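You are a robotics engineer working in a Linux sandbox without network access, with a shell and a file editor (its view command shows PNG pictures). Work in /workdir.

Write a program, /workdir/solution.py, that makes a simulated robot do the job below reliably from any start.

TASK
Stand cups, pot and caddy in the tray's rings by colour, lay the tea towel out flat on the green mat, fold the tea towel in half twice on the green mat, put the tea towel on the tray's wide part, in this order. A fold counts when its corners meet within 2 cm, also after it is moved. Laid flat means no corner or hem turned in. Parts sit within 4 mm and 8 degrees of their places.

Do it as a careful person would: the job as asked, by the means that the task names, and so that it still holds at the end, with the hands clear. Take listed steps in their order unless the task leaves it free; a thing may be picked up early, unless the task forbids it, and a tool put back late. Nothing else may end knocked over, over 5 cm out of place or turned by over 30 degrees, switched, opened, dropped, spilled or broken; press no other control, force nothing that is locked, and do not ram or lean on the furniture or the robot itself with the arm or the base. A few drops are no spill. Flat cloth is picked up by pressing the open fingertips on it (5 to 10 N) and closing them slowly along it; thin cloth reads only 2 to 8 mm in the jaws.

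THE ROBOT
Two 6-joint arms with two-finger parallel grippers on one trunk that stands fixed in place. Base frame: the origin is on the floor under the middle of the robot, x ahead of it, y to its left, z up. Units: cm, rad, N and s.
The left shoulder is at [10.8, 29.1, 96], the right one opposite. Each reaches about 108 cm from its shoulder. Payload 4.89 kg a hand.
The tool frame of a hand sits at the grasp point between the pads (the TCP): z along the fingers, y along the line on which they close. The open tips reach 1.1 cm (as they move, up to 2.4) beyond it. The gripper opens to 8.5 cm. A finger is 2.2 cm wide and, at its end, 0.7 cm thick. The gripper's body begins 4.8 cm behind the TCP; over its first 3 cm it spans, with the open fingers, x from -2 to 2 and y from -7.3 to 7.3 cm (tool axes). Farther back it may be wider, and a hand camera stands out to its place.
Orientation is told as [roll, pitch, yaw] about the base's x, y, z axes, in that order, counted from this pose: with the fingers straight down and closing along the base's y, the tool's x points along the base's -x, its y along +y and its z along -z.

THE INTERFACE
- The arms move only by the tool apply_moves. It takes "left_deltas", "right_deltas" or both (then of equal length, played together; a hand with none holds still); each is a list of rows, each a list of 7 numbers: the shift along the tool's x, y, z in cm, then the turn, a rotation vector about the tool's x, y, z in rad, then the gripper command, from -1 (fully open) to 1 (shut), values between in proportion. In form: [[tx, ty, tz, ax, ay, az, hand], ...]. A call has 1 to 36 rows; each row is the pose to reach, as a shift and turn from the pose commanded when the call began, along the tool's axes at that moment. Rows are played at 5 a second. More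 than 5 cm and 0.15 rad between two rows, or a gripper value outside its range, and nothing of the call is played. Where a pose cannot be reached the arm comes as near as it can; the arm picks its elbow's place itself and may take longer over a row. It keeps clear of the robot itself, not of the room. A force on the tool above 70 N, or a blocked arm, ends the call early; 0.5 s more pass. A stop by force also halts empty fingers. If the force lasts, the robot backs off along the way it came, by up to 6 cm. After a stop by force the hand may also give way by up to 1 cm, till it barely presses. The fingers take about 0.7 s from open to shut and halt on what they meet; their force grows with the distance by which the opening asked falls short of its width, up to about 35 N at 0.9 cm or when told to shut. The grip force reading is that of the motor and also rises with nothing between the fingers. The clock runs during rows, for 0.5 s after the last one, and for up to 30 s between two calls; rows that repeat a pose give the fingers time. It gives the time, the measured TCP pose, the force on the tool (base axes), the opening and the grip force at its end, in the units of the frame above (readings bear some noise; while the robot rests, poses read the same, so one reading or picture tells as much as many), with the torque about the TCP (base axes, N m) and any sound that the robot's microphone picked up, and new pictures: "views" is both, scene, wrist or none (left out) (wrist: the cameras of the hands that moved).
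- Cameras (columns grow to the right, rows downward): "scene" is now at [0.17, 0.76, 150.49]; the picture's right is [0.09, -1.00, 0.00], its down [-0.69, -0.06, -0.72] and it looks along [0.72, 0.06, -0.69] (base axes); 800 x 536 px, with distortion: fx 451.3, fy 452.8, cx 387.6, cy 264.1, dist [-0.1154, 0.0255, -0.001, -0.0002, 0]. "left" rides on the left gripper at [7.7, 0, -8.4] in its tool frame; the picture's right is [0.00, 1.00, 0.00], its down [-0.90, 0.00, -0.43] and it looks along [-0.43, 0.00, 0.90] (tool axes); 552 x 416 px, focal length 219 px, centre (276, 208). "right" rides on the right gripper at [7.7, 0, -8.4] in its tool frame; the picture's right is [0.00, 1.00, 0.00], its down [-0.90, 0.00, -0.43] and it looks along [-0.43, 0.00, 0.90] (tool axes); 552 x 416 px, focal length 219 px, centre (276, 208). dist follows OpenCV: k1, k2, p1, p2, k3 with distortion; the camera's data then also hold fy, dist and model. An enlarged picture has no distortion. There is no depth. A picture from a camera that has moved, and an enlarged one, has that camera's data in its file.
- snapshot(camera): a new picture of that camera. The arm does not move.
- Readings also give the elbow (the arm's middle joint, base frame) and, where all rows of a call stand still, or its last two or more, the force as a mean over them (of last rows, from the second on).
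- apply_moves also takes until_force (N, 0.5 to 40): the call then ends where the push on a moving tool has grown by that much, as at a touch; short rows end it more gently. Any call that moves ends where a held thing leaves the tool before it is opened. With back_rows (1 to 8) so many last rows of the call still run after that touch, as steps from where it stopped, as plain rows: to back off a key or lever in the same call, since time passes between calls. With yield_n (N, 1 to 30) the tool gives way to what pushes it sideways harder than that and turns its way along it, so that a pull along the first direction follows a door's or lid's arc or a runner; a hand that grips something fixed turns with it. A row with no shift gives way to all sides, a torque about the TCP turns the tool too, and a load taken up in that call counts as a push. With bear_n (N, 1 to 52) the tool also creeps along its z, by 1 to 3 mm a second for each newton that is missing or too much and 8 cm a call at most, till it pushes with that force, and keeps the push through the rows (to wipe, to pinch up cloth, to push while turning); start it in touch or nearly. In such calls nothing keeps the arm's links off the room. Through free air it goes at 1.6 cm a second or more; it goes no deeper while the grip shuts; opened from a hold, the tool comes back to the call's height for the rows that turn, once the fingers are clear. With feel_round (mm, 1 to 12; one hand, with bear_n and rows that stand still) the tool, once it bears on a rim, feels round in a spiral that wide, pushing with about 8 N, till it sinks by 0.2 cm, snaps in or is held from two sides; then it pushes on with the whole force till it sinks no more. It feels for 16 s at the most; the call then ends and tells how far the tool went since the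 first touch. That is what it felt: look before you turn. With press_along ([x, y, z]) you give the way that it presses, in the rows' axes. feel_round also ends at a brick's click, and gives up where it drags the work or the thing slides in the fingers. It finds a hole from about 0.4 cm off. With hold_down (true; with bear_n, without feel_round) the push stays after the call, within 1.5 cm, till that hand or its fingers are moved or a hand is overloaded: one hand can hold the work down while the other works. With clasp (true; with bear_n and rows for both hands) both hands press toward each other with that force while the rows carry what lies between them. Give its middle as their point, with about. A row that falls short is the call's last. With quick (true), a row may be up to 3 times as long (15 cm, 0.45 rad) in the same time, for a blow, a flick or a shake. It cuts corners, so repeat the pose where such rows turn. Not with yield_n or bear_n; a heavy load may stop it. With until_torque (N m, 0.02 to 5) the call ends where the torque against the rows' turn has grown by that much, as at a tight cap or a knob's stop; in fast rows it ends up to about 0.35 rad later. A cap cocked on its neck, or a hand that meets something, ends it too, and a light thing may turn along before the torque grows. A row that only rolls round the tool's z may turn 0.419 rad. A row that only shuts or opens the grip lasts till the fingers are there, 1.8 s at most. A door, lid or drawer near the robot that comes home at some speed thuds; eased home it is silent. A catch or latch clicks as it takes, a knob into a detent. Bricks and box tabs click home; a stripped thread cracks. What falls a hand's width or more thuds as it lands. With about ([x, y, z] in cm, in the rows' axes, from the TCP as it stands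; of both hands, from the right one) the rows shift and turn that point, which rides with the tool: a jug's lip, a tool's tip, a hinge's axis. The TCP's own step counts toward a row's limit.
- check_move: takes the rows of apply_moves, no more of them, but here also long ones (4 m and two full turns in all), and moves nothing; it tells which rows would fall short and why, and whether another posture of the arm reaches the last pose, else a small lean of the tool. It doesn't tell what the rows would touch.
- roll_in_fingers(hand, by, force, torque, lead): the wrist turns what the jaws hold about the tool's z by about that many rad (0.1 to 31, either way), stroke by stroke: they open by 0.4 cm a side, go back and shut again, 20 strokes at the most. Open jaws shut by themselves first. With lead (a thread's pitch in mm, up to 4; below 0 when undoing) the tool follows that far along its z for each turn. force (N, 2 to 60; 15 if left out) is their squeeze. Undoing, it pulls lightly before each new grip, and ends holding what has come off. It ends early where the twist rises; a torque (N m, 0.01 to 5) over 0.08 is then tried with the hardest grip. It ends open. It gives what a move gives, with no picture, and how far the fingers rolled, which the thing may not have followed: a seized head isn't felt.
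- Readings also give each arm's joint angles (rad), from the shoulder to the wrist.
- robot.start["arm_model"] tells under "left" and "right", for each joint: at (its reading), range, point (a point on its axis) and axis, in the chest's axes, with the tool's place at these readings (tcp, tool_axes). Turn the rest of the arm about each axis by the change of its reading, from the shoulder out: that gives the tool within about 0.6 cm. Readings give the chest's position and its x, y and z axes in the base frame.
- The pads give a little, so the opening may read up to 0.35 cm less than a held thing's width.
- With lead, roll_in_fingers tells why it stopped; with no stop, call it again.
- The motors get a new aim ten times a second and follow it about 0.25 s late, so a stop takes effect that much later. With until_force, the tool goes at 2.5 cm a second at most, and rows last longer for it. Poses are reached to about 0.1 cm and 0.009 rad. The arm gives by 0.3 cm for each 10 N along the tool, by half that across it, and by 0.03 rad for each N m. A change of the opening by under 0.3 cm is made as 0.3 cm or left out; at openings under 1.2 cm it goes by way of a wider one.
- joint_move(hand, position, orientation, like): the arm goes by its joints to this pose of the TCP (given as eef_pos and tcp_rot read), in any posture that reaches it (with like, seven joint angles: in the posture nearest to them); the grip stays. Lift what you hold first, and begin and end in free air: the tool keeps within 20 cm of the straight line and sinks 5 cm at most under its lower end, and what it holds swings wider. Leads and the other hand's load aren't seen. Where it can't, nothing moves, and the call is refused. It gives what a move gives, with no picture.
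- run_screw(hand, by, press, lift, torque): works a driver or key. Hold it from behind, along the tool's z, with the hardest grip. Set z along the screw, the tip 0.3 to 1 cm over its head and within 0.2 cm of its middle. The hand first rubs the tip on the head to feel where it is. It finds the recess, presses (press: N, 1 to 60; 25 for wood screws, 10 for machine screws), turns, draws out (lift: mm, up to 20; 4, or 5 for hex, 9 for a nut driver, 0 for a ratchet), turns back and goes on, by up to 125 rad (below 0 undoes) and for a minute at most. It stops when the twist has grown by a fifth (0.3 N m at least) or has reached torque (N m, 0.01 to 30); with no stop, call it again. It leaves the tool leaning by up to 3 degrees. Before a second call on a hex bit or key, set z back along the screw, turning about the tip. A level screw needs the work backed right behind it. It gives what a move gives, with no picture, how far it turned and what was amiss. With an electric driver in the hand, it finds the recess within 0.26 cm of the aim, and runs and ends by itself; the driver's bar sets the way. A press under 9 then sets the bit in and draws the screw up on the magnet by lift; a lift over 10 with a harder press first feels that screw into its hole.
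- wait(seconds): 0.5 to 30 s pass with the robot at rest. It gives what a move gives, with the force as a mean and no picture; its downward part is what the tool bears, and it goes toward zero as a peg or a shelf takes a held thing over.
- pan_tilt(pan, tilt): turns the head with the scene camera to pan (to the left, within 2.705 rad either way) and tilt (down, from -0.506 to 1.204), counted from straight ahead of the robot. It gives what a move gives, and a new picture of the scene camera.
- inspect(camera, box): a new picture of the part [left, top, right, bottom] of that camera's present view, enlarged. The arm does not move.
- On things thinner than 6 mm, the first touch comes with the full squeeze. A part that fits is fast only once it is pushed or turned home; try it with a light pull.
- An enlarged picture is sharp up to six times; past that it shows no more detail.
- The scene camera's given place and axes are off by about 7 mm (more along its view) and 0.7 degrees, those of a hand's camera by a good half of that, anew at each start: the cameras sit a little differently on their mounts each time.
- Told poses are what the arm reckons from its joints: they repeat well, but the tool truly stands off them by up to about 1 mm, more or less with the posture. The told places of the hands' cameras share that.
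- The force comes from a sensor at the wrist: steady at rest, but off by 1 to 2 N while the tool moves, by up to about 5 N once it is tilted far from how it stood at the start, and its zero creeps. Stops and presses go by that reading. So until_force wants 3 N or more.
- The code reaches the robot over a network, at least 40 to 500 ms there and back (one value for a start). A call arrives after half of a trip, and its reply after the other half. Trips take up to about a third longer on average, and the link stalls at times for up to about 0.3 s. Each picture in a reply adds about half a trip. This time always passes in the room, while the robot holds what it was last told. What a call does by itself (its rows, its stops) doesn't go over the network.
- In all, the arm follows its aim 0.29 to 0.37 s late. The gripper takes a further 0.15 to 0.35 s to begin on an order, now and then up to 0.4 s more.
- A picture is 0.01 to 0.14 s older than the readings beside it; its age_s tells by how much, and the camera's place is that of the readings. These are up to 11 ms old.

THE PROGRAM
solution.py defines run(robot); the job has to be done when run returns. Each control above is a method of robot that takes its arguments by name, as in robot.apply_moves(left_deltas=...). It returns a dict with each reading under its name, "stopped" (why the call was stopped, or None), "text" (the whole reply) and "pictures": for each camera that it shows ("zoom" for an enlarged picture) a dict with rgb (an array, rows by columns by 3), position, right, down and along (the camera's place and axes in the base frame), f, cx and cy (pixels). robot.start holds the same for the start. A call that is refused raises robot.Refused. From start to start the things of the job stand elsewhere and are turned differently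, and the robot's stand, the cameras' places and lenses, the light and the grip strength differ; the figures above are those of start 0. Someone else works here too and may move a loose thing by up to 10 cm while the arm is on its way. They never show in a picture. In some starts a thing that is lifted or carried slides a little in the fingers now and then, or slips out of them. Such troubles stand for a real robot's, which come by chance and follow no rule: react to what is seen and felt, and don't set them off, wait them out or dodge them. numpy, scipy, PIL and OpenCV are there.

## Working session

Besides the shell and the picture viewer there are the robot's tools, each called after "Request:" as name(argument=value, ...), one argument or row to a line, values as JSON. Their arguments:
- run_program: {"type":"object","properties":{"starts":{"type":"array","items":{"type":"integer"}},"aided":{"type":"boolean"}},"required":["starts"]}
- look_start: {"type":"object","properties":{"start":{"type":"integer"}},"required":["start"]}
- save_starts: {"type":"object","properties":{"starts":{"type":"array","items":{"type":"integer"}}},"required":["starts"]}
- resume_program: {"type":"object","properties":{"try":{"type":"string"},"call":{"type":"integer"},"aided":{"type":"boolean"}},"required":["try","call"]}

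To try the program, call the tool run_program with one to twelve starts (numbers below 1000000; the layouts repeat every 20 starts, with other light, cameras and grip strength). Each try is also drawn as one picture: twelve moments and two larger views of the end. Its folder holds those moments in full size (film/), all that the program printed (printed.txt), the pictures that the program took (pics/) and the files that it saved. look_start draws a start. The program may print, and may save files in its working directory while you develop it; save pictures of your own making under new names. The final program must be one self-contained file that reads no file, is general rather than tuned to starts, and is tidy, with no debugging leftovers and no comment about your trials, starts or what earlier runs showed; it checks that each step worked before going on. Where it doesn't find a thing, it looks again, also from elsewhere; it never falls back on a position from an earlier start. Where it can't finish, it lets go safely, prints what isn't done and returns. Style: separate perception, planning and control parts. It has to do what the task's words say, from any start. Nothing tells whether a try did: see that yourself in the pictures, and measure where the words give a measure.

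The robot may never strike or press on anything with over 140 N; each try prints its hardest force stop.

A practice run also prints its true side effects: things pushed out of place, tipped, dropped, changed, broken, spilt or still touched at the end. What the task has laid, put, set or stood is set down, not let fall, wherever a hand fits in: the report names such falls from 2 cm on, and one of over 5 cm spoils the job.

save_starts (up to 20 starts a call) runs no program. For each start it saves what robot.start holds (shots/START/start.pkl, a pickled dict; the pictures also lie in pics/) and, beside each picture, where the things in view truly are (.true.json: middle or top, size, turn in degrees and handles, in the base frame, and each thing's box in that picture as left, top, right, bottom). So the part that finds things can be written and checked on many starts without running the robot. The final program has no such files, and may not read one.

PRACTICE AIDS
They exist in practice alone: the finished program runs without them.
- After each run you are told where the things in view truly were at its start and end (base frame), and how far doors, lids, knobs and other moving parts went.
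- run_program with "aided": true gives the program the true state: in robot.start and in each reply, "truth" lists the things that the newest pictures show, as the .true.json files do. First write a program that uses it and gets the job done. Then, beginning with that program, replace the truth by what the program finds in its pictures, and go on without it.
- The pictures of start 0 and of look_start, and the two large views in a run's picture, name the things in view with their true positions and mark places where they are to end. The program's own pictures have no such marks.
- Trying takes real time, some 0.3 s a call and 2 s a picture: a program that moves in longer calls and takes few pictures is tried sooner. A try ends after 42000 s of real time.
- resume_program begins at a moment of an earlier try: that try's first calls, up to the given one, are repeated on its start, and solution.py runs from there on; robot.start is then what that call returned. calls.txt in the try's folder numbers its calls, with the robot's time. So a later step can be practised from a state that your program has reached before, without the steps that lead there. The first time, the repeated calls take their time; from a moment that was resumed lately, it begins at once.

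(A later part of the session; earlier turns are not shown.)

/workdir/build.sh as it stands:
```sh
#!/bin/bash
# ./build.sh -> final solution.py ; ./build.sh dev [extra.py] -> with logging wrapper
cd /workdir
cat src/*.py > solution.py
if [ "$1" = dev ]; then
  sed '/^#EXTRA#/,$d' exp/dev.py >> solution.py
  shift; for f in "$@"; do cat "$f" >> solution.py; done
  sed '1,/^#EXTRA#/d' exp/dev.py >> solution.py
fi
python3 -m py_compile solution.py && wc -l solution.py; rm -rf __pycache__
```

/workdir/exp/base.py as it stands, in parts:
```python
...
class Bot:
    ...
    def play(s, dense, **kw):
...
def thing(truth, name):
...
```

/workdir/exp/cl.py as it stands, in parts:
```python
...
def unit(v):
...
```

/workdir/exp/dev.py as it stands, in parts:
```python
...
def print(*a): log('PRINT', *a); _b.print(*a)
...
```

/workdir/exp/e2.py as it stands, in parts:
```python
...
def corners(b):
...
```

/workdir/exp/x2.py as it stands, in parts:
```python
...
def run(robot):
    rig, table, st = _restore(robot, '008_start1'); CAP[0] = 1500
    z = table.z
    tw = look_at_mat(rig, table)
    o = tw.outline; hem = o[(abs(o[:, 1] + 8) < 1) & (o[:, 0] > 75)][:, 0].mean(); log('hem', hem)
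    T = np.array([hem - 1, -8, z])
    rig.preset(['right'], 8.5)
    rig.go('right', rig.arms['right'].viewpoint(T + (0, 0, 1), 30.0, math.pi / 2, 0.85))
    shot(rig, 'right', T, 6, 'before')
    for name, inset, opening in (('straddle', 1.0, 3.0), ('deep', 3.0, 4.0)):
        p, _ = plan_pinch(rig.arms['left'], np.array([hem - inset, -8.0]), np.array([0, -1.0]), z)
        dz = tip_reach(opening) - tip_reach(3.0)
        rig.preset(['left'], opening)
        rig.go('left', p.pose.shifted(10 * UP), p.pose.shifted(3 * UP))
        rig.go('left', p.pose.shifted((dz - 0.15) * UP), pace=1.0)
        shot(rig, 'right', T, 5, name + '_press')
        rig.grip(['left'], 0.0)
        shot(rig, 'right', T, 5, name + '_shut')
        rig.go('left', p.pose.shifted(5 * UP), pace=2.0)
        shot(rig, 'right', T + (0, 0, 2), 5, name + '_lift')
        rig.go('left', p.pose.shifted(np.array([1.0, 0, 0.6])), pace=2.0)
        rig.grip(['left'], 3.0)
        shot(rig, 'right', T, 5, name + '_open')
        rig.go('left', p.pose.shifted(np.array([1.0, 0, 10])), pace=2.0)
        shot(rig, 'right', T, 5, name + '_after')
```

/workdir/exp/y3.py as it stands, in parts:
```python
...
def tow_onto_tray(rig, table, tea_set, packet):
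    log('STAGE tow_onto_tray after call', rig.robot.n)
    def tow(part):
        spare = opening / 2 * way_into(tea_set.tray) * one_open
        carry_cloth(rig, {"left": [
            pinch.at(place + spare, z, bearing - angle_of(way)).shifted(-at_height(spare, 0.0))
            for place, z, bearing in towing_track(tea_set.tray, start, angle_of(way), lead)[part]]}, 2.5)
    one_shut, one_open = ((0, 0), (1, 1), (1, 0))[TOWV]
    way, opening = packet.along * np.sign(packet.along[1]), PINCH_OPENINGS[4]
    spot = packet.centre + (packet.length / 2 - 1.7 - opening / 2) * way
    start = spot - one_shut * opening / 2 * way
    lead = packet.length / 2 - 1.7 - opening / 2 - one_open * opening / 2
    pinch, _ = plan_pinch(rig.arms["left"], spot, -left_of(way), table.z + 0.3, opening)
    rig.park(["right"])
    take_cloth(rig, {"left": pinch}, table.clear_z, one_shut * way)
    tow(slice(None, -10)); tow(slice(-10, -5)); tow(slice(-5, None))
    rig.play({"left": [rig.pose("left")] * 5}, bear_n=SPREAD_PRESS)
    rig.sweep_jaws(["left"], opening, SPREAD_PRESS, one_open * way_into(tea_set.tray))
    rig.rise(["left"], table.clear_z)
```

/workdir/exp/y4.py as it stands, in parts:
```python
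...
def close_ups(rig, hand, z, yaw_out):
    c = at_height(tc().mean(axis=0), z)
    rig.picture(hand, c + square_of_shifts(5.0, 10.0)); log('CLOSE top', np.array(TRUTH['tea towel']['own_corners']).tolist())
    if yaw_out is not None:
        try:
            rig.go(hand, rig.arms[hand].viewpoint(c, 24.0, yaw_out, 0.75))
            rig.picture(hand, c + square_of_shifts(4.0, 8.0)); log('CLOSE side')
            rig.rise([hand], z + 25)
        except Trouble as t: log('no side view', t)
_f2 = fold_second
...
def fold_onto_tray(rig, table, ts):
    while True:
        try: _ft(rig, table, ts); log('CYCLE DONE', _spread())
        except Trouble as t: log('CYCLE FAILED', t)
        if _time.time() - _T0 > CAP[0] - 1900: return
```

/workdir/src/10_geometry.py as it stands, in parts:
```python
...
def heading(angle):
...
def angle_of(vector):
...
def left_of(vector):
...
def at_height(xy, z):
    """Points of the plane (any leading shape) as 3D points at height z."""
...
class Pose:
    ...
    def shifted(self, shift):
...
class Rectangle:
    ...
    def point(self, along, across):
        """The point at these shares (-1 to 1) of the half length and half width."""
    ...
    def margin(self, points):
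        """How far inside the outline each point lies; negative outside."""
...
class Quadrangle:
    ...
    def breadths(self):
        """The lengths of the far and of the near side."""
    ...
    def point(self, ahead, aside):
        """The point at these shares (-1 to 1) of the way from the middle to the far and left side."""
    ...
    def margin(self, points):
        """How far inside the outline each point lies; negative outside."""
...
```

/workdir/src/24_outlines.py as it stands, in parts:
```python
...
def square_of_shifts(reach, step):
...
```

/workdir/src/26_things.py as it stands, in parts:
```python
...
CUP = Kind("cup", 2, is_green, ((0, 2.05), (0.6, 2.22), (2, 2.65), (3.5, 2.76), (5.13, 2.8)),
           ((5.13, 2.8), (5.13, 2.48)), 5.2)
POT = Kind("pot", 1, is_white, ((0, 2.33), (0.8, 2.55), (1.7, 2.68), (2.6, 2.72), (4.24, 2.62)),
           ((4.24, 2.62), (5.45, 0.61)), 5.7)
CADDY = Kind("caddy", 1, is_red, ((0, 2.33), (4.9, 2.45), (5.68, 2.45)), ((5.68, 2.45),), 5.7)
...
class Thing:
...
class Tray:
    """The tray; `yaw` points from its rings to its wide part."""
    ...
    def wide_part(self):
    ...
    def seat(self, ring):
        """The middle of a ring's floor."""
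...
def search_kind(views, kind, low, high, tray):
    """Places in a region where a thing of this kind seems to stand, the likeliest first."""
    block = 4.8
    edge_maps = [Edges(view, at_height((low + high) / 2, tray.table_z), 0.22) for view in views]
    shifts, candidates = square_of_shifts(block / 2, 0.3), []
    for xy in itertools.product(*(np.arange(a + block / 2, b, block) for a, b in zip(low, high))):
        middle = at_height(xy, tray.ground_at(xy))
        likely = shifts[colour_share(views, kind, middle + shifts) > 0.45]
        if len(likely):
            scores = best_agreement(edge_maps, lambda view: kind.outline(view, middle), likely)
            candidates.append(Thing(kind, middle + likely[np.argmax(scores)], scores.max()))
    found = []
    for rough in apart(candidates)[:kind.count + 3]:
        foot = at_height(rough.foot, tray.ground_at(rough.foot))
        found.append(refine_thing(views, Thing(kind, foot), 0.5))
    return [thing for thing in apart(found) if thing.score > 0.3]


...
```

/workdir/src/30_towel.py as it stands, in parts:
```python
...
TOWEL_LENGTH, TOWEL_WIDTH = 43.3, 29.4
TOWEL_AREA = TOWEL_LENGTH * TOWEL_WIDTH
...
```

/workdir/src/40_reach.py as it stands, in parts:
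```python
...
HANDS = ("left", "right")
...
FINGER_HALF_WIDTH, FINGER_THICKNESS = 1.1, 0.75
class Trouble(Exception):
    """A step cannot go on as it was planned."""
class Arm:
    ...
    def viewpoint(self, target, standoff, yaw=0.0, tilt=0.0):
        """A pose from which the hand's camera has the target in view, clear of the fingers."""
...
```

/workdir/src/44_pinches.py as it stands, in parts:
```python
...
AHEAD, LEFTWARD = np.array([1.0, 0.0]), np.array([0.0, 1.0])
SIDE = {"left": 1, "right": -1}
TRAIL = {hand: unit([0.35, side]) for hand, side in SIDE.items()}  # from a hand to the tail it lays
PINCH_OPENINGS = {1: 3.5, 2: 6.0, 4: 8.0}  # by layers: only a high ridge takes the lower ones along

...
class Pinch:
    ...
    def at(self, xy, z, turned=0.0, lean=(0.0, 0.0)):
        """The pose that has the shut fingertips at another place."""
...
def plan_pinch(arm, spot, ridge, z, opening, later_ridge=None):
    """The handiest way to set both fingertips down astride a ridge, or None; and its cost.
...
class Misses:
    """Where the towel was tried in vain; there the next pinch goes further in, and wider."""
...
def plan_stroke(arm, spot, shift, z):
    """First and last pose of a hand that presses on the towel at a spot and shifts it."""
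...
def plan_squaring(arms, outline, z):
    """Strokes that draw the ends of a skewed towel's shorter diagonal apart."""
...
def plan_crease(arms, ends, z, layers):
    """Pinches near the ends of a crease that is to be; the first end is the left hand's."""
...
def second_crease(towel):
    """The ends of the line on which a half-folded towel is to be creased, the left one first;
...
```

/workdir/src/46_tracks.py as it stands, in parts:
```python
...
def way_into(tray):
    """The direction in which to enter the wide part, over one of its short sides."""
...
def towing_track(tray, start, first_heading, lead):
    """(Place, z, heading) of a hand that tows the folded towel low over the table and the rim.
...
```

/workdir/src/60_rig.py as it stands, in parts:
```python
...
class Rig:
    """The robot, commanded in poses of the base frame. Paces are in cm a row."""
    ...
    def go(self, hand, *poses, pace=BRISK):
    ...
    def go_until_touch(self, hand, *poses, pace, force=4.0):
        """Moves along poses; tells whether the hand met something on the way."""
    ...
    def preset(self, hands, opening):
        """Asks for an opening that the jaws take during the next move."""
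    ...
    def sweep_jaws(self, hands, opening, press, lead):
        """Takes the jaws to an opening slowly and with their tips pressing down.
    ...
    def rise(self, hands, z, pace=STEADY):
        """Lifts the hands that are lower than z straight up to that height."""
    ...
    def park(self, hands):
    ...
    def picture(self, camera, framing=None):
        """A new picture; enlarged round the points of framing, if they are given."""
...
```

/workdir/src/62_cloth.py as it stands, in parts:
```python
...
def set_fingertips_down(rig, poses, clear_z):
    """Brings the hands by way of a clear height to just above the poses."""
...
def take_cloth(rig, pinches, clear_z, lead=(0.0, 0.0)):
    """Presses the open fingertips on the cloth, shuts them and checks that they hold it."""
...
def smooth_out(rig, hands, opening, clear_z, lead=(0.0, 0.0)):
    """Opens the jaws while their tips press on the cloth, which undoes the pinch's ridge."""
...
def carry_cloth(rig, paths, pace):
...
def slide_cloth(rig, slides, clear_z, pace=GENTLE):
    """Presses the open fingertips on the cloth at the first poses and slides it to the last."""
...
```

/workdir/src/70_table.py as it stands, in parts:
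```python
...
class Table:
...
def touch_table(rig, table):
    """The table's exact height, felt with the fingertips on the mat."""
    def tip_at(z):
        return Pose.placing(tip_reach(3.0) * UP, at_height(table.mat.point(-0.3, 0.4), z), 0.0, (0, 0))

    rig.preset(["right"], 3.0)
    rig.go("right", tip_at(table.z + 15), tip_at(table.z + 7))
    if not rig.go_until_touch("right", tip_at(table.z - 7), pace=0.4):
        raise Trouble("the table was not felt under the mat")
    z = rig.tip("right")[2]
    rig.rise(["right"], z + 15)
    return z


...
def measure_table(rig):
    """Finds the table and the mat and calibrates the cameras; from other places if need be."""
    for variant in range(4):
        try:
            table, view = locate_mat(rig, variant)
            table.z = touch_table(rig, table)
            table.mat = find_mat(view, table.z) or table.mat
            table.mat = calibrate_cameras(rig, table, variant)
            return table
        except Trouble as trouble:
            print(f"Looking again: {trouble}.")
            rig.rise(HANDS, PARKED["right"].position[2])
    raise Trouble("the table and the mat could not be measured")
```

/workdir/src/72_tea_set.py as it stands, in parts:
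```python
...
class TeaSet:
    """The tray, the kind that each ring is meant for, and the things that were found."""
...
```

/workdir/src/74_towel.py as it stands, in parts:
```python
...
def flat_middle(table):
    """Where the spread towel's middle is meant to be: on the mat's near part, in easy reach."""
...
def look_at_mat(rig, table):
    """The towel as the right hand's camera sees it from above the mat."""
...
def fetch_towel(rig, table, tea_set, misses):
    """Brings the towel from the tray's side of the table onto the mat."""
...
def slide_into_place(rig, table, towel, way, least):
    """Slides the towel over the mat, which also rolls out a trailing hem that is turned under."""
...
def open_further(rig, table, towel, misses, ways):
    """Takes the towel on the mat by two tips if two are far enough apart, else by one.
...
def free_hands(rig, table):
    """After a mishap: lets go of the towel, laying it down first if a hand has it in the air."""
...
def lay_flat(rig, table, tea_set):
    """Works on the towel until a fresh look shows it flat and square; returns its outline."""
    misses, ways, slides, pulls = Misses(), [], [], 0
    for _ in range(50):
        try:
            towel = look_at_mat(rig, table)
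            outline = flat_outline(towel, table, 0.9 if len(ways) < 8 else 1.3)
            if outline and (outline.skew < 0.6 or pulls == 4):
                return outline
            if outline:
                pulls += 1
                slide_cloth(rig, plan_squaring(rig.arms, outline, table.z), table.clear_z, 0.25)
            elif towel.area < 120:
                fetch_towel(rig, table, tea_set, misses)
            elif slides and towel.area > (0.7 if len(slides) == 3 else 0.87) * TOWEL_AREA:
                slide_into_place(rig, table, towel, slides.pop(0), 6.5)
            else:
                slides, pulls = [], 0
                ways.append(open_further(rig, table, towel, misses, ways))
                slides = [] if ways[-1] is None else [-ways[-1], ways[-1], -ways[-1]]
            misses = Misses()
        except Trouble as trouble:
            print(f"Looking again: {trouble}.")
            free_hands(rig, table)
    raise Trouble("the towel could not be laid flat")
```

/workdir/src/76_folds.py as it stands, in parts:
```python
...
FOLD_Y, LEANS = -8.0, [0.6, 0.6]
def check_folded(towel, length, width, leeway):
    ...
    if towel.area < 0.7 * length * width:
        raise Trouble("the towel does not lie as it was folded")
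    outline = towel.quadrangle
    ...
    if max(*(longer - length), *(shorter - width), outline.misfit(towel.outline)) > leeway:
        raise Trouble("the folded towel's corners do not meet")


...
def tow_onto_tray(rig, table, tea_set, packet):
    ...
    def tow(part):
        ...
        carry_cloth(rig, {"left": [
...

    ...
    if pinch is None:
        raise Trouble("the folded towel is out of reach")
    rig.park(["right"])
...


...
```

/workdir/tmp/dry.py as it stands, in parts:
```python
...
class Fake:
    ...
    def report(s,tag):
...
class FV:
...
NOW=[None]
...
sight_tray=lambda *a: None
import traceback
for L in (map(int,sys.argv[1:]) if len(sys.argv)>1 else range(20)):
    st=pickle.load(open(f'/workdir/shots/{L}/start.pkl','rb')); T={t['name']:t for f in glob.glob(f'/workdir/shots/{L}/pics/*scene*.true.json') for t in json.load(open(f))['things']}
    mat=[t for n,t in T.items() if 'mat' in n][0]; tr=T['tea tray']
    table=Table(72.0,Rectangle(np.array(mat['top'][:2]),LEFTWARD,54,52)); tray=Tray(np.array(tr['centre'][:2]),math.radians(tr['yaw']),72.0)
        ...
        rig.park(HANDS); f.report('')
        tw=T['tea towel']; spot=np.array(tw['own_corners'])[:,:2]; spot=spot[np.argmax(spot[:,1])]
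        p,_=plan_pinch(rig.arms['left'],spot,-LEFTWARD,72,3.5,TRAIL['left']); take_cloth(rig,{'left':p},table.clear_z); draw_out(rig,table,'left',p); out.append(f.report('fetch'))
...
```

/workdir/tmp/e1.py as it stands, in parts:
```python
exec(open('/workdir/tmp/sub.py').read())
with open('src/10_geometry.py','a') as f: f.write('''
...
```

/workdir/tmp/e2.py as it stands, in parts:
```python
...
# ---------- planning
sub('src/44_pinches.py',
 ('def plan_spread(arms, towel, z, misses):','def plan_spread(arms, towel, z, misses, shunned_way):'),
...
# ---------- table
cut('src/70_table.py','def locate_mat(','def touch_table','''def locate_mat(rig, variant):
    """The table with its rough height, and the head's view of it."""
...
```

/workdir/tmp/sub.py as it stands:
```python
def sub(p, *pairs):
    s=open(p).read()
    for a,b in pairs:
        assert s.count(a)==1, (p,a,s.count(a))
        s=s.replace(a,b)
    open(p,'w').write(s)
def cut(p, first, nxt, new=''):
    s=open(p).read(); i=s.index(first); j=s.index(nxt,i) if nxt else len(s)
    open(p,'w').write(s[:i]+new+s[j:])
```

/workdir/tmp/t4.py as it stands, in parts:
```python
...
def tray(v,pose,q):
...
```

View /workdir/start0/pics/000_scene.png

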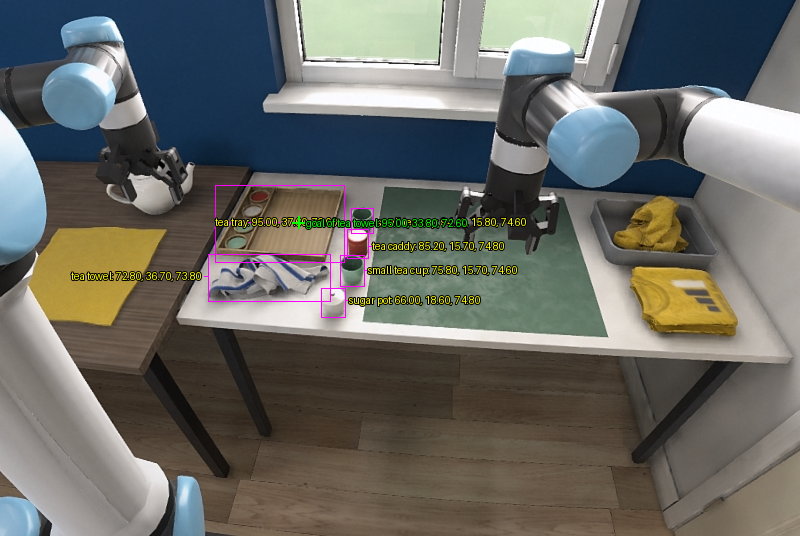

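```bash
cd /workdir
python3 - <<'E'
exec(open('tmp/sub.py').read())
sub('src/70_table.py', ("""    rig.go("right", tip_at(table.z + 15), tip_at(table.z + 7))
    if not rig.go_until_touch("right", tip_at(table.z - 7), pace=0.4):""",
"""    rig.go("right", tip_at(max(table.z + 15, rig.tip("right")[2] - 15)))
    if not rig.go_until_touch("right", tip_at(table.z - 10), pace=0.45):"""))
sub('src/26_things.py', ("if thing.score > 0.3]", "if thing.score > 0.44]"))
sub('src/44_pinches.py', ("{1: 3.5, 2: 6.0, 4: 8.0}", "{1: 3.5, 2: 6.75, 4: 6.75}"))
E
cat > exp/y5.py <<'E'
# ears, fold 2 retry, tow variants
CAP[0] = 6600; ORDER = [22, 24, 26, 29, 35, 47, 51, 53, 56, 23, 37, 32]
V = ORDER.index(START) if START in ORDER else 0
TOWS = [('long', 6.75), ('long', 8.4), ('straddle', 5.0), ('long', 6.75), ('long', 5.2), ('straddle', 8.0)]
NTOW = [0]; SNAP = [None]
log('VARIANT', V)
def tlog(tag): log('TOWEL', tag, {k: v for k, v in TRUTH['tea towel'].items() if k not in ('name', 'box', 'own_corners')})
def tc3(): return np.array(TRUTH['tea towel']['own_corners'])

@dataclass
class Ear:
    number: int
    corner: np.ndarray
    inward: np.ndarray
    depth: float
    @property
    def tip(self): return self.corner + 2 * self.depth * self.inward

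def find_ears(towel):
    outline, ears = towel.quadrangle, []
    for number, (corner, following) in enumerate(outline.sides):
        normals = np.array([heading(angle_of(following - corner) + a) for a in np.linspace(0.35, 1.22, 30)])
        depths = ((towel.outline - corner) @ normals.T).min(axis=0)
        ears.append(Ear(number, corner, normals[np.argmax(depths)], depths.max()))
    return ears

def open_outline(towel, table, leeway):
    if towel.area < 0.95 * TOWEL_AREA: return None
    outline = towel.quadrangle
    away = np.linalg.norm(towel.outline[:, None] - outline.corners, axis=2).min(axis=1) > 7.0
    lacking = max(TOWEL_WIDTH - outline.depths.min(), TOWEL_LENGTH - outline.breadths.min(), np.abs(outline.margin(towel.outline[away])).max())
    handy = (unit(outline.point(0, 1) - outline.point(0, -1))[1] > 0.94 and outline.point(0, 0)[0] < flat_middle(table)[0] + 6.0)
    return outline if lacking < leeway and handy else None

def ear_pinch(rig, table, ear, centre, opening):
    ridge = left_of(ear.inward)
    opts = [(*plan_pinch(rig.arms[h], centre, ridge, table.z, opening, ridge), h) for h in HANDS]
    pinch, cost, hand = min(opts, key=lambda o: o[1] + 0.1 * (o[2] == 'left'))
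    if pinch is None: raise Trouble('ear out of reach')
    lean = np.linalg.norm(pinch.pose.lean)
    aside = max(FINGER_HALF_WIDTH * math.cos(lean) - 0.1 / max(math.tan(lean), 1e-3), 0.0)
    pose = pinch.pose.shifted(at_height(aside * unit(pinch.pose.lean), 0.0))
    if hand == 'left': rig.park(['right'])
    log('   ear pinch', hand, pose.position, round(pose.yaw, 2), pose.lean)
    return hand, pose

def scoop(rig, table, ear, start=0.6):
    n, d = ear.inward, ear.depth
    hand, pose = ear_pinch(rig, table, ear, ear.tip + (start - 3.5) * n, 7.0)
    rig.preset([hand], 7.0); set_fingertips_down(rig, {hand: pose}, table.clear_z)
    rig.play({hand: [rig.pose(hand)] * 7}, bear_n=2.5)
    base = rig.pose(hand)
    rig.go(hand, *[base.shifted(at_height(-s * n, h)) for s, h in ((start + 0.4, 0.22), (start + 0.4 + 0.85 * d, 0.2 + 0.8 * d), (start + 0.4 + 1.4 * d, 0.2 + 0.8 * d), (start + 0.4 + 2.1 * d, 0.05))], pace=0.3)
    rig.rise([hand], table.clear_z)

def plough(rig, table, ear):
    n = ear.inward
    hand, pose = ear_pinch(rig, table, ear, ear.tip + 2.0 * n, 1.4)
    rig.preset([hand], 1.4); set_fingertips_down(rig, {hand: pose}, table.clear_z)
    rig.sweep_jaws([hand], min(2 * ear.depth + 3.4, 8.4), 4.0, -n)
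    rig.rise([hand], table.clear_z)

def rub(rig, table, ear, off):
    n = ear.inward
    hand, pose = ear_pinch(rig, table, ear, ear.tip + (0.75 - off + 3.9) * n, 7.8)
    rig.preset([hand], 7.8); set_fingertips_down(rig, {hand: pose}, table.clear_z)
    rig.sweep_jaws([hand], max(7.8 - 2 * ear.depth - 0.7, 2.4), 4.0, -n)
    rig.picture(hand); log('   mid rub', tc3().tolist())
    rig.sweep_jaws([hand], 7.8, 4.0, -n)
    rig.rise([hand], table.clear_z)

def strip(rig, table, towel, ear):
    outline, overhang = towel.quadrangle, 1.5 * ear.depth + 2.2
    slides = {}
    for hand, corner in (('left', outline.corners[3]), ('right', outline.corners[0])):
        spot = corner + (overhang + 2.5) * AHEAD - SIDE[hand] * 3.5 * LEFTWARD
        slides[hand] = plan_stroke(rig.arms[hand], spot, (table.near_x - 2.9 - overhang - corner[0]) * AHEAD, table.z)
    slide_cloth(rig, slides, table.clear_z)
    towel = look_at_mat(rig, table); log('   over edge', tc3().tolist())
    slide_into_place(rig, table, towel, AHEAD, 9.0)

def treat_ear(rig, table, towel, ear, count):
    c = tc3(); k = np.argmin(np.linalg.norm(c[:, :2] - ear.corner, axis=1)); top = c[k, 2] > 72.3
    near = ear.number in (0, 3)
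    if top: seq = [('scoop', 0.6), ('plough', 0), ('scoop', 0.3), ('scoop', 1.0)] if V % 3 else [('plough', 0), ('scoop', 0.6), ('scoop', 0.3), ('scoop', 1.0)]
    else: seq = [('rub', 0.25), ('rub', 0.55), ('rub', -0.05)] + ([('strip', 0), ('strip', 0)] if near else [('rub', 0.85)])
    if not top and near and V % 2: seq = [('strip', 0), ('strip', 0), ('rub', 0.25), ('rub', 0.55), ('rub', -0.05)]
    if count >= len(seq): return False
    name, arg = seq[count]
    log('EAR', ear.number, 'try', count, name, arg, 'd %.2f' % ear.depth, 'n', ear.inward, 'true z', c[k, 2], 'tip err along/across', np.round([(ear.tip - c[k, :2]) @ ear.inward, (ear.tip - c[k, :2]) @ left_of(ear.inward)], 2))
    rig.picture('right', at_height(ear.tip + square_of_shifts(4.0, 8.0)[:, :2], table.z))
    if name == 'scoop': scoop(rig, table, ear, arg)
    elif name == 'plough': plough(rig, table, ear)
    elif name == 'rub': rub(rig, table, ear, arg)
    else: strip(rig, table, towel, ear)
    return True

def lay_flat(rig, table, tea_set):
    SNAP[0] = False
    misses, ways, slides, pulls, tries = Misses(), [], [], 0, [0] * 4
    for _ in range(70):
        try:
            towel = look_at_mat(rig, table)
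            outline = open_outline(towel, table, 0.9 if len(ways) < 8 else 1.3)
            if outline:
                ears = find_ears(towel); log('   depths', np.round([e.depth for e in ears], 2), tc3()[:, 2])
                done = False
                for e in ears:
                    if 0.7 < e.depth < 3.6:
                        tries[e.number] += 1
                        if treat_ear(rig, table, towel, e, tries[e.number] - 1): done = True; break
                if done: slides = [AHEAD, -AHEAD] if outline.point(0, 0)[0] < flat_middle(table)[0] else [-AHEAD, AHEAD]; continue
                if max(e.depth for e in ears) > 2.6: outline = None
            if outline and (outline.skew < 0.6 or pulls == 4):
                SNAP[0] = True; log('FLAT', tc3().tolist()); tlog('flat')
                return outline
            if outline:
                pulls += 1
                slide_cloth(rig, plan_squaring(rig.arms, outline, table.z), table.clear_z, 0.25)
            elif towel.area < 120:
                fetch_towel(rig, table, tea_set, misses)
            elif slides and towel.area > (0.7 if len(slides) == 3 else 0.87) * TOWEL_AREA:
                slide_into_place(rig, table, towel, slides.pop(0), 6.5)
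            else:
                slides, pulls, tries = [], 0, [0] * 4
                ways.append(open_further(rig, table, towel, misses, ways))
                slides = [] if ways[-1] is None else [-ways[-1], ways[-1], -ways[-1]]
            misses = Misses()
        except Trouble as trouble:
            print(f"Looking again: {trouble}.")
            free_hands(rig, table)
    raise Trouble("the towel could not be laid flat")

def snap(rig, tag):
    tips = [rig.tip(h) for h in HANDS if rig.asked[h] == 0.0] or [rig.tip('left')]
    pts = np.array([t + d for t in tips for d in ((10, 12, 3), (-10, -12, 3))] + [at_height(t + d, 72.0) for t in tips for d in ((14, 14, 0), (-18, -20, 0))])
    rig.picture('scene', pts); log('SNAP', tag, tc3().tolist(), _spread(), [rig.opening(h) for h in HANDS], [np.round(t, 1).tolist() for t in tips])
def check_folded(towel, length, width, leeway):
    if towel.area < 0.7 * length * width: raise Trouble("the towel does not lie as it was folded")
    outline = towel.quadrangle; shorter, longer = sorted((outline.depths, outline.breadths), key=sum)
    if max(*(longer - length), *(shorter - width)) > leeway: raise Trouble("the folded towel's corners do not meet")
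def lags():
    c = tc(); a, b = (c[0] - c[3])[0], (c[1] - c[2])[0]
    return np.array([a, b])
def pinch_both_layers(rig, table, towel):
    for n, share in enumerate((0.5, 0.8, 0.2)):
        (closed_end, open_end), offset = second_crease(towel); before = lags()
        pinches = plan_crease(rig.arms, (closed_end, open_end + share * offset * AHEAD), table.z, 2)
        take_cloth(rig, pinches, table.clear_z)
        rig.picture('right'); snap(rig, 'pinch2')
        log('LAG before', before, 'after', lags(), 'w', [rig.opening(h) for h in HANDS])
        if n == 2 or np.abs(lags() - before).max() < 0.9 and all(0.3 < rig.opening(hand) < 0.9 for hand in HANDS): return pinches
        smooth_out(rig, HANDS, PINCH_OPENINGS[2], table.clear_z)
        towel = look_at_mat(rig, table); log('UNDONE', tc3().tolist(), lags())
        check_folded(towel, TOWEL_WIDTH, TOWEL_LENGTH / 2, 1.6)
def close_ups(rig, hand, z, yaw_out):
    c = at_height(tc().mean(axis=0), z)
    rig.picture(hand, c + square_of_shifts(5.0, 10.0)); log('CLOSE top', tc3().tolist())
    if yaw_out is not None:
        try:
            rig.go(hand, rig.arms[hand].viewpoint(c, 24.0, yaw_out, 0.55))
            rig.picture(hand, c + square_of_shifts(4.0, 8.0)); log('CLOSE side')
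            rig.rise([hand], z + 25)
        except Trouble as t: log('no side view', t)
_f2 = fold_second
def fold_second(rig, table, towel):
    log('HALF', tc3().tolist()); tlog('half')
    r = _f2(rig, table, towel); log('PACKET', tc3().tolist(), _spread()); tlog('packet')
    close_ups(rig, 'right', table.z + 0.3, None)
    return r

def tow_onto_tray(rig, table, tea_set, packet):
    kind, opening = TOWS[(V + 3 * NTOW[0] + NTOW[0] // 2) % 6]; NTOW[0] += 1
    log('STAGE tow_onto_tray after call', rig.robot.n); log('TOWVAR', kind, opening)
    way, half = unit(packet.point(0, 1) - packet.point(0, -1)), packet.breadths.mean() / 2
    if kind == 'long':
        lead = half - 2.2; start = packet.point(0, 0) + lead * way
        pinch, _ = plan_pinch(rig.arms["left"], start, way, table.z + 0.3, opening); side = np.zeros(2)
    else:
        lead = half - opening + 0.8; start = packet.point(0, 0) + lead * way
        pinch, _ = plan_pinch(rig.arms["left"], start + opening / 2 * way, -left_of(way), table.z + 0.3, opening); side = way
    if pinch is None: raise Trouble("the folded towel is out of reach")
    rig.park(["right"]); sight_tray(rig, table, tea_set)
    take_cloth(rig, {"left": pinch}, table.clear_z, side); rig.picture('left'); snap(rig, 'towpinch')
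    into = way_into(tea_set.tray); spare = opening / 2 * into * (kind != 'long')
    poses = [pinch.at(place + spare, z, bearing - angle_of(way)).shifted(-at_height(spare, 0.0))
             for place, z, bearing in towing_track(tea_set.tray, start, angle_of(way), lead)]
    for part in (slice(None, -13), slice(-13, -6), slice(-6, None)):
        carry_cloth(rig, {"left": poses[part]}, 2.5); snap(rig, 'tow')
    smooth_out(rig, ["left"], opening, table.clear_z, into * (kind != 'long'))

_lw = look_at_wide_part
def look_at_wide_part(rig, tray):
    r = _lw(rig, tray); log('TRAY', tc3().tolist(), _spread(), tray.wide_part.centre, way_into(tray)); tlog('tray')
    close_ups(rig, 'left', tray.floor_z + 0.3, angle_of(way_into(tray)) + 0.5)
    return r
_ft = fold_onto_tray
def fold_onto_tray(rig, table, ts):
    while True:
        try: _ft(rig, table, ts); log('CYCLE DONE', _spread())
        except Trouble as t: log('CYCLE FAILED', t)
        if _time.time() - _T0 > CAP[0] - 2300: return
E
./build.sh dev exp/y5.py
cat > tmp/dry5.py <<'E'
import re
src=open('/workdir/tmp/dry.py').read(); head=src[:src.index('for L in (map')]
exec(head)
import time as _time
START=-1; CAP=[0]; TRUTH={'tea towel':{'own_corners':[[60,-40,72.5],[90,-40,72.1],[90,0,72.1],[60,0,72.1]]}}
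def log(*a): pass
tc=lambda: np.array(TRUTH['tea towel']['own_corners'])[:,:2]
_spread=lambda: ''
exec(open('/workdir/exp/y5.py').read())
Rig.picture=lambda *a,**k: None
for L in (0,3,4,7,9,15,17,18):
    st=pickle.load(open(f'/workdir/shots/{L}/start.pkl','rb')); T={t['name']:t for f in glob.glob(f'/workdir/shots/{L}/pics/*scene*.true.json') for t in json.load(open(f))['things']}
    mat=[t for n,t in T.items() if 'mat' in n][0]; tr=T['tea tray']
    table=Table(72.0,Rectangle(np.array(mat['top'][:2]),LEFTWARD,54,52)); tray=Tray(np.array(tr['centre'][:2]),math.radians(tr['yaw']),72.0)
    ts=TeaSet(tray,[CUP,CUP,POT,CADDY],[],np.zeros((0,2))); ts.things=[Thing(k,tray.seat(i)) for i,k in enumerate(ts.kinds)]
    f=Fake(st); rig=Rig(f); out=[]
    try:
        rig.park(HANDS); f.report('')
        NOW[0]=Rectangle(flat_middle(table)+2*AHEAD,LEFTWARD,43.3,29.4); tv=look_at_mat(rig,table); assert open_outline(tv,table,.9)
        es=find_ears(tv); out.append(np.round([e.depth for e in es],2))
        for e in es:
            e.depth=1.14+1.1*(e.number%2)
            for op in (lambda: scoop(rig,table,e),lambda: plough(rig,table,e),lambda: rub(rig,table,e,.25)): op(); look_at_mat(rig,table)
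            out.append(f.report(f'ear{e.number}'))
        strip(rig,table,tv,es[0]); out.append(f.report('strip'))
        yy=min(FOLD_Y,table.left_y-6)-10
        NOW[0]=Rectangle(np.array([table.near_x+17,yy]),AHEAD,29.4,21.75); FV.flip=True; half=look_at_mat(rig,table); FV.flip=False
        NOW[0]=Rectangle(np.array([table.near_x+10,yy]),LEFTWARD,21.75,14.5)
        pk=fold_second(rig,table,half); out.append(f.report('f2'))
        for V in (0,2,5):
            NTOW[0]=0; tow_onto_tray(rig,table,ts,pk.quadrangle); out.append(f.report('tow')); 
        NOW[0]=Rectangle(tray.wide_part.centre,way_into(tray),21.75,14.5); TRUTH['tea towel']['own_corners']=[[*(tray.wide_part.centre-10*way_into(tray)-7*left_of(way_into(tray))),73]]*4
        look_at_wide_part(rig,tray); out.append(f.report('end'))
    except Exception as e:
        out.append(repr(e)+' '+' '.join(f.name for f in traceback.extract_tb(e.__traceback__)))
    print(L,*out,sep=' | ')
E
python3 tmp/dry5.py
```

```text
2532 solution.py
0 | [0.16 0.18 0.19 0.17] | ear0: t52 lean0.00 gap39 low-0.4 | ear1: t63 lean0.20 gap39 low-0.7 | ear2: t60 lean0.46 gap39 low-0.4 | ear3: t53 lean0.00 gap15 low-0.7 | Trouble("the towel's far side is out of reach") <module> strip slide_into_place plan_slide plan_stroke
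3 | [0.16 0.18 0.19 0.17] | ear0: t51 lean0.00 gap39 low-0.4 | ear1: t63 lean0.00 gap39 low-0.7 | ear2: t52 lean0.15 gap27 low-0.4 UNREACH9 | ear3: t53 lean0.00 gap15 low-0.7 | strip: t26 lean0.25 gap24 low0.4 | f2: t29 lean0.60 gap6 low-0.4 | tow: t33 lean0.08 gap31 low-0.1 | tow: t29 lean0.12 gap31 low0.3 | tow: t32 lean0.12 gap28 low-0.5 | end: t8 lean0.55 gap64 low12.0
4 | [0.16 0.18 0.19 0.17] | ear0: t52 lean0.00 gap39 low-0.4 | ear1: t63 lean0.20 gap39 low-0.7 | ear2: t60 lean0.46 gap39 low-0.4 | ear3: t53 lean0.00 gap15 low-0.7 | Trouble("the towel's far side is out of reach") <module> strip slide_into_place plan_slide plan_stroke
7 | [0.16 0.18 0.19 0.17] | ear0: t51 lean0.00 gap39 low-0.4 | ear1: t63 lean0.04 gap39 low-0.7 | ear2: t52 lean0.32 gap24 low-0.4 UNREACH10 | ear3: t53 lean0.00 gap15 low-0.7 | strip: t26 lean0.65 gap24 low0.4 | f2: t29 lean0.62 gap6 low-0.4 | tow: t33 lean0.32 gap33 low-0.1 | tow: t29 lean0.32 gap33 low0.3 | tow: t31 lean0.36 gap30 low-0.5 | end: t10 lean0.55 gap61 low10.4
9 | [0.16 0.18 0.19 0.17] | ear0: t52 lean0.00 gap39 low-0.4 | ear1: t63 lean0.04 gap39 low-0.7 | ear2: t60 lean0.18 gap39 low-0.4 | ear3: t53 lean0.00 gap15 low-0.7 | strip: t26 lean0.35 gap24 low0.4 | f2: t29 lean0.60 gap6 low-0.4 | tow: t32 lean0.16 gap33 low-0.1 | tow: t28 lean0.16 gap33 low0.3 | tow: t31 lean0.20 gap30 low-0.5 | end: t10 lean0.55 gap68 low10.8
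15 | [0.16 0.18 0.19 0.17] | ear0: t51 lean0.00 gap39 low-0.4 | ear1: t63 lean0.04 gap39 low-0.7 | ear2: t52 lean0.39 gap27 low-0.4 UNREACH8 | ear3: t53 lean0.00 gap15 low-0.7 | Trouble("the towel's far side is out of reach") <module> strip slide_into_place plan_slide plan_stroke
17 | [0.16 0.18 0.19 0.17] | ear0: t51 lean0.00 gap39 low-0.4 | ear1: t63 lean0.04 gap39 low-0.7 | ear2: t52 lean0.39 gap27 low-0.4 UNREACH8 | ear3: t53 lean0.00 gap15 low-0.7 | Trouble("the towel's far side is out of reach") <module> strip slide_into_place plan_slide plan_stroke
18 | [0.16 0.18 0.19 0.17] | ear0: t51 lean0.00 gap39 low-0.4 | ear1: t63 lean0.04 gap39 low-0.7 | ear2: t52 lean0.32 gap24 low-0.4 UNREACH10 | ear3: t53 lean0.00 gap15 low-0.7 | strip: t26 lean0.65 gap24 low0.4 | f2: t29 lean0.62 gap6 low-0.4 | tow: t33 lean0.32 gap33 low-0.1 | tow: t28 lean0.32 gap33 low0.3 | tow: t31 lean0.32 gap30 low-0.5 | end: t10 lean0.60 gap60 low10.5
```

```bash
cd /workdir; python3 - <<'E'
exec(open('tmp/sub.py').read())
sub('exp/y5.py', ("plan_pinch(rig.arms[h], centre, ridge, table.z, opening, ridge)", "plan_pinch(rig.arms[h], centre - far * ear.inward, ridge, table.z, opening, ridge)"),
 ("    ridge = left_of(ear.inward)\n", "    ridge = left_of(ear.inward); far = 3.0 * (ear.number in (1, 2))\n"),
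 ("at_height(aside * unit(pinch.pose.lean), 0.0))", "at_height(aside * unit(pinch.pose.lean) + far * ear.inward, 0.0))"))
E
python3 tmp/dry5.py | cut -c1-220; ./build.sh dev exp/y5.py
```

```text
0 | [0.16 0.18 0.19 0.17] | ear0: t52 lean0.00 gap39 low-0.4 | ear1: t63 lean0.28 gap39 low-0.7 | ear2: t60 lean0.48 gap39 low-0.4 | ear3: t53 lean0.00 gap15 low-0.7 | Trouble("the towel's far side is out of reach") <mod
3 | [0.16 0.18 0.19 0.17] | ear0: t51 lean0.00 gap39 low-0.4 | ear1: t63 lean0.00 gap39 low-0.7 | ear2: t55 lean0.10 gap28 low-0.4 | ear3: t53 lean0.00 gap15 low-0.7 | strip: t26 lean0.25 gap24 low0.4 | f2: t29 lean0.60 
4 | [0.16 0.18 0.19 0.17] | ear0: t52 lean0.00 gap39 low-0.4 | ear1: t63 lean0.28 gap39 low-0.7 | ear2: t60 lean0.45 gap39 low-0.4 | ear3: t53 lean0.00 gap15 low-0.7 | Trouble("the towel's far side is out of reach") <mod
7 | [0.16 0.18 0.19 0.17] | ear0: t51 lean0.00 gap39 low-0.4 | ear1: t63 lean0.04 gap39 low-0.7 | ear2: t59 lean0.30 gap38 low-0.4 | ear3: t53 lean0.00 gap15 low-0.7 | strip: t26 lean0.65 gap24 low0.4 | f2: t29 lean0.62 
9 | [0.16 0.18 0.19 0.17] | ear0: t52 lean0.00 gap39 low-0.4 | ear1: t63 lean0.04 gap39 low-0.7 | ear2: t60 lean0.15 gap39 low-0.4 | ear3: t53 lean0.00 gap15 low-0.7 | strip: t26 lean0.35 gap24 low0.4 | f2: t29 lean0.60 
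15 | [0.16 0.18 0.19 0.17] | ear0: t51 lean0.00 gap39 low-0.4 | ear1: t63 lean0.04 gap39 low-0.7 | ear2: t52 lean0.39 gap24 low-0.4 | ear3: t53 lean0.00 gap15 low-0.7 | Trouble("the towel's far side is out of reach") <mo
17 | [0.16 0.18 0.19 0.17] | ear0: t51 lean0.00 gap39 low-0.4 | ear1: t63 lean0.04 gap39 low-0.7 | ear2: t52 lean0.39 gap24 low-0.4 | ear3: t53 lean0.00 gap15 low-0.7 | Trouble("the towel's far side is out of reach") <mo
18 | [0.16 0.18 0.19 0.17] | ear0: t51 lean0.00 gap39 low-0.4 | ear1: t63 lean0.04 gap39 low-0.7 | ear2: t59 lean0.30 gap38 low-0.4 | ear3: t53 lean0.00 gap15 low-0.7 | strip: t26 lean0.65 gap24 low0.4 | f2: t29 lean0.62
2532 solution.py
```

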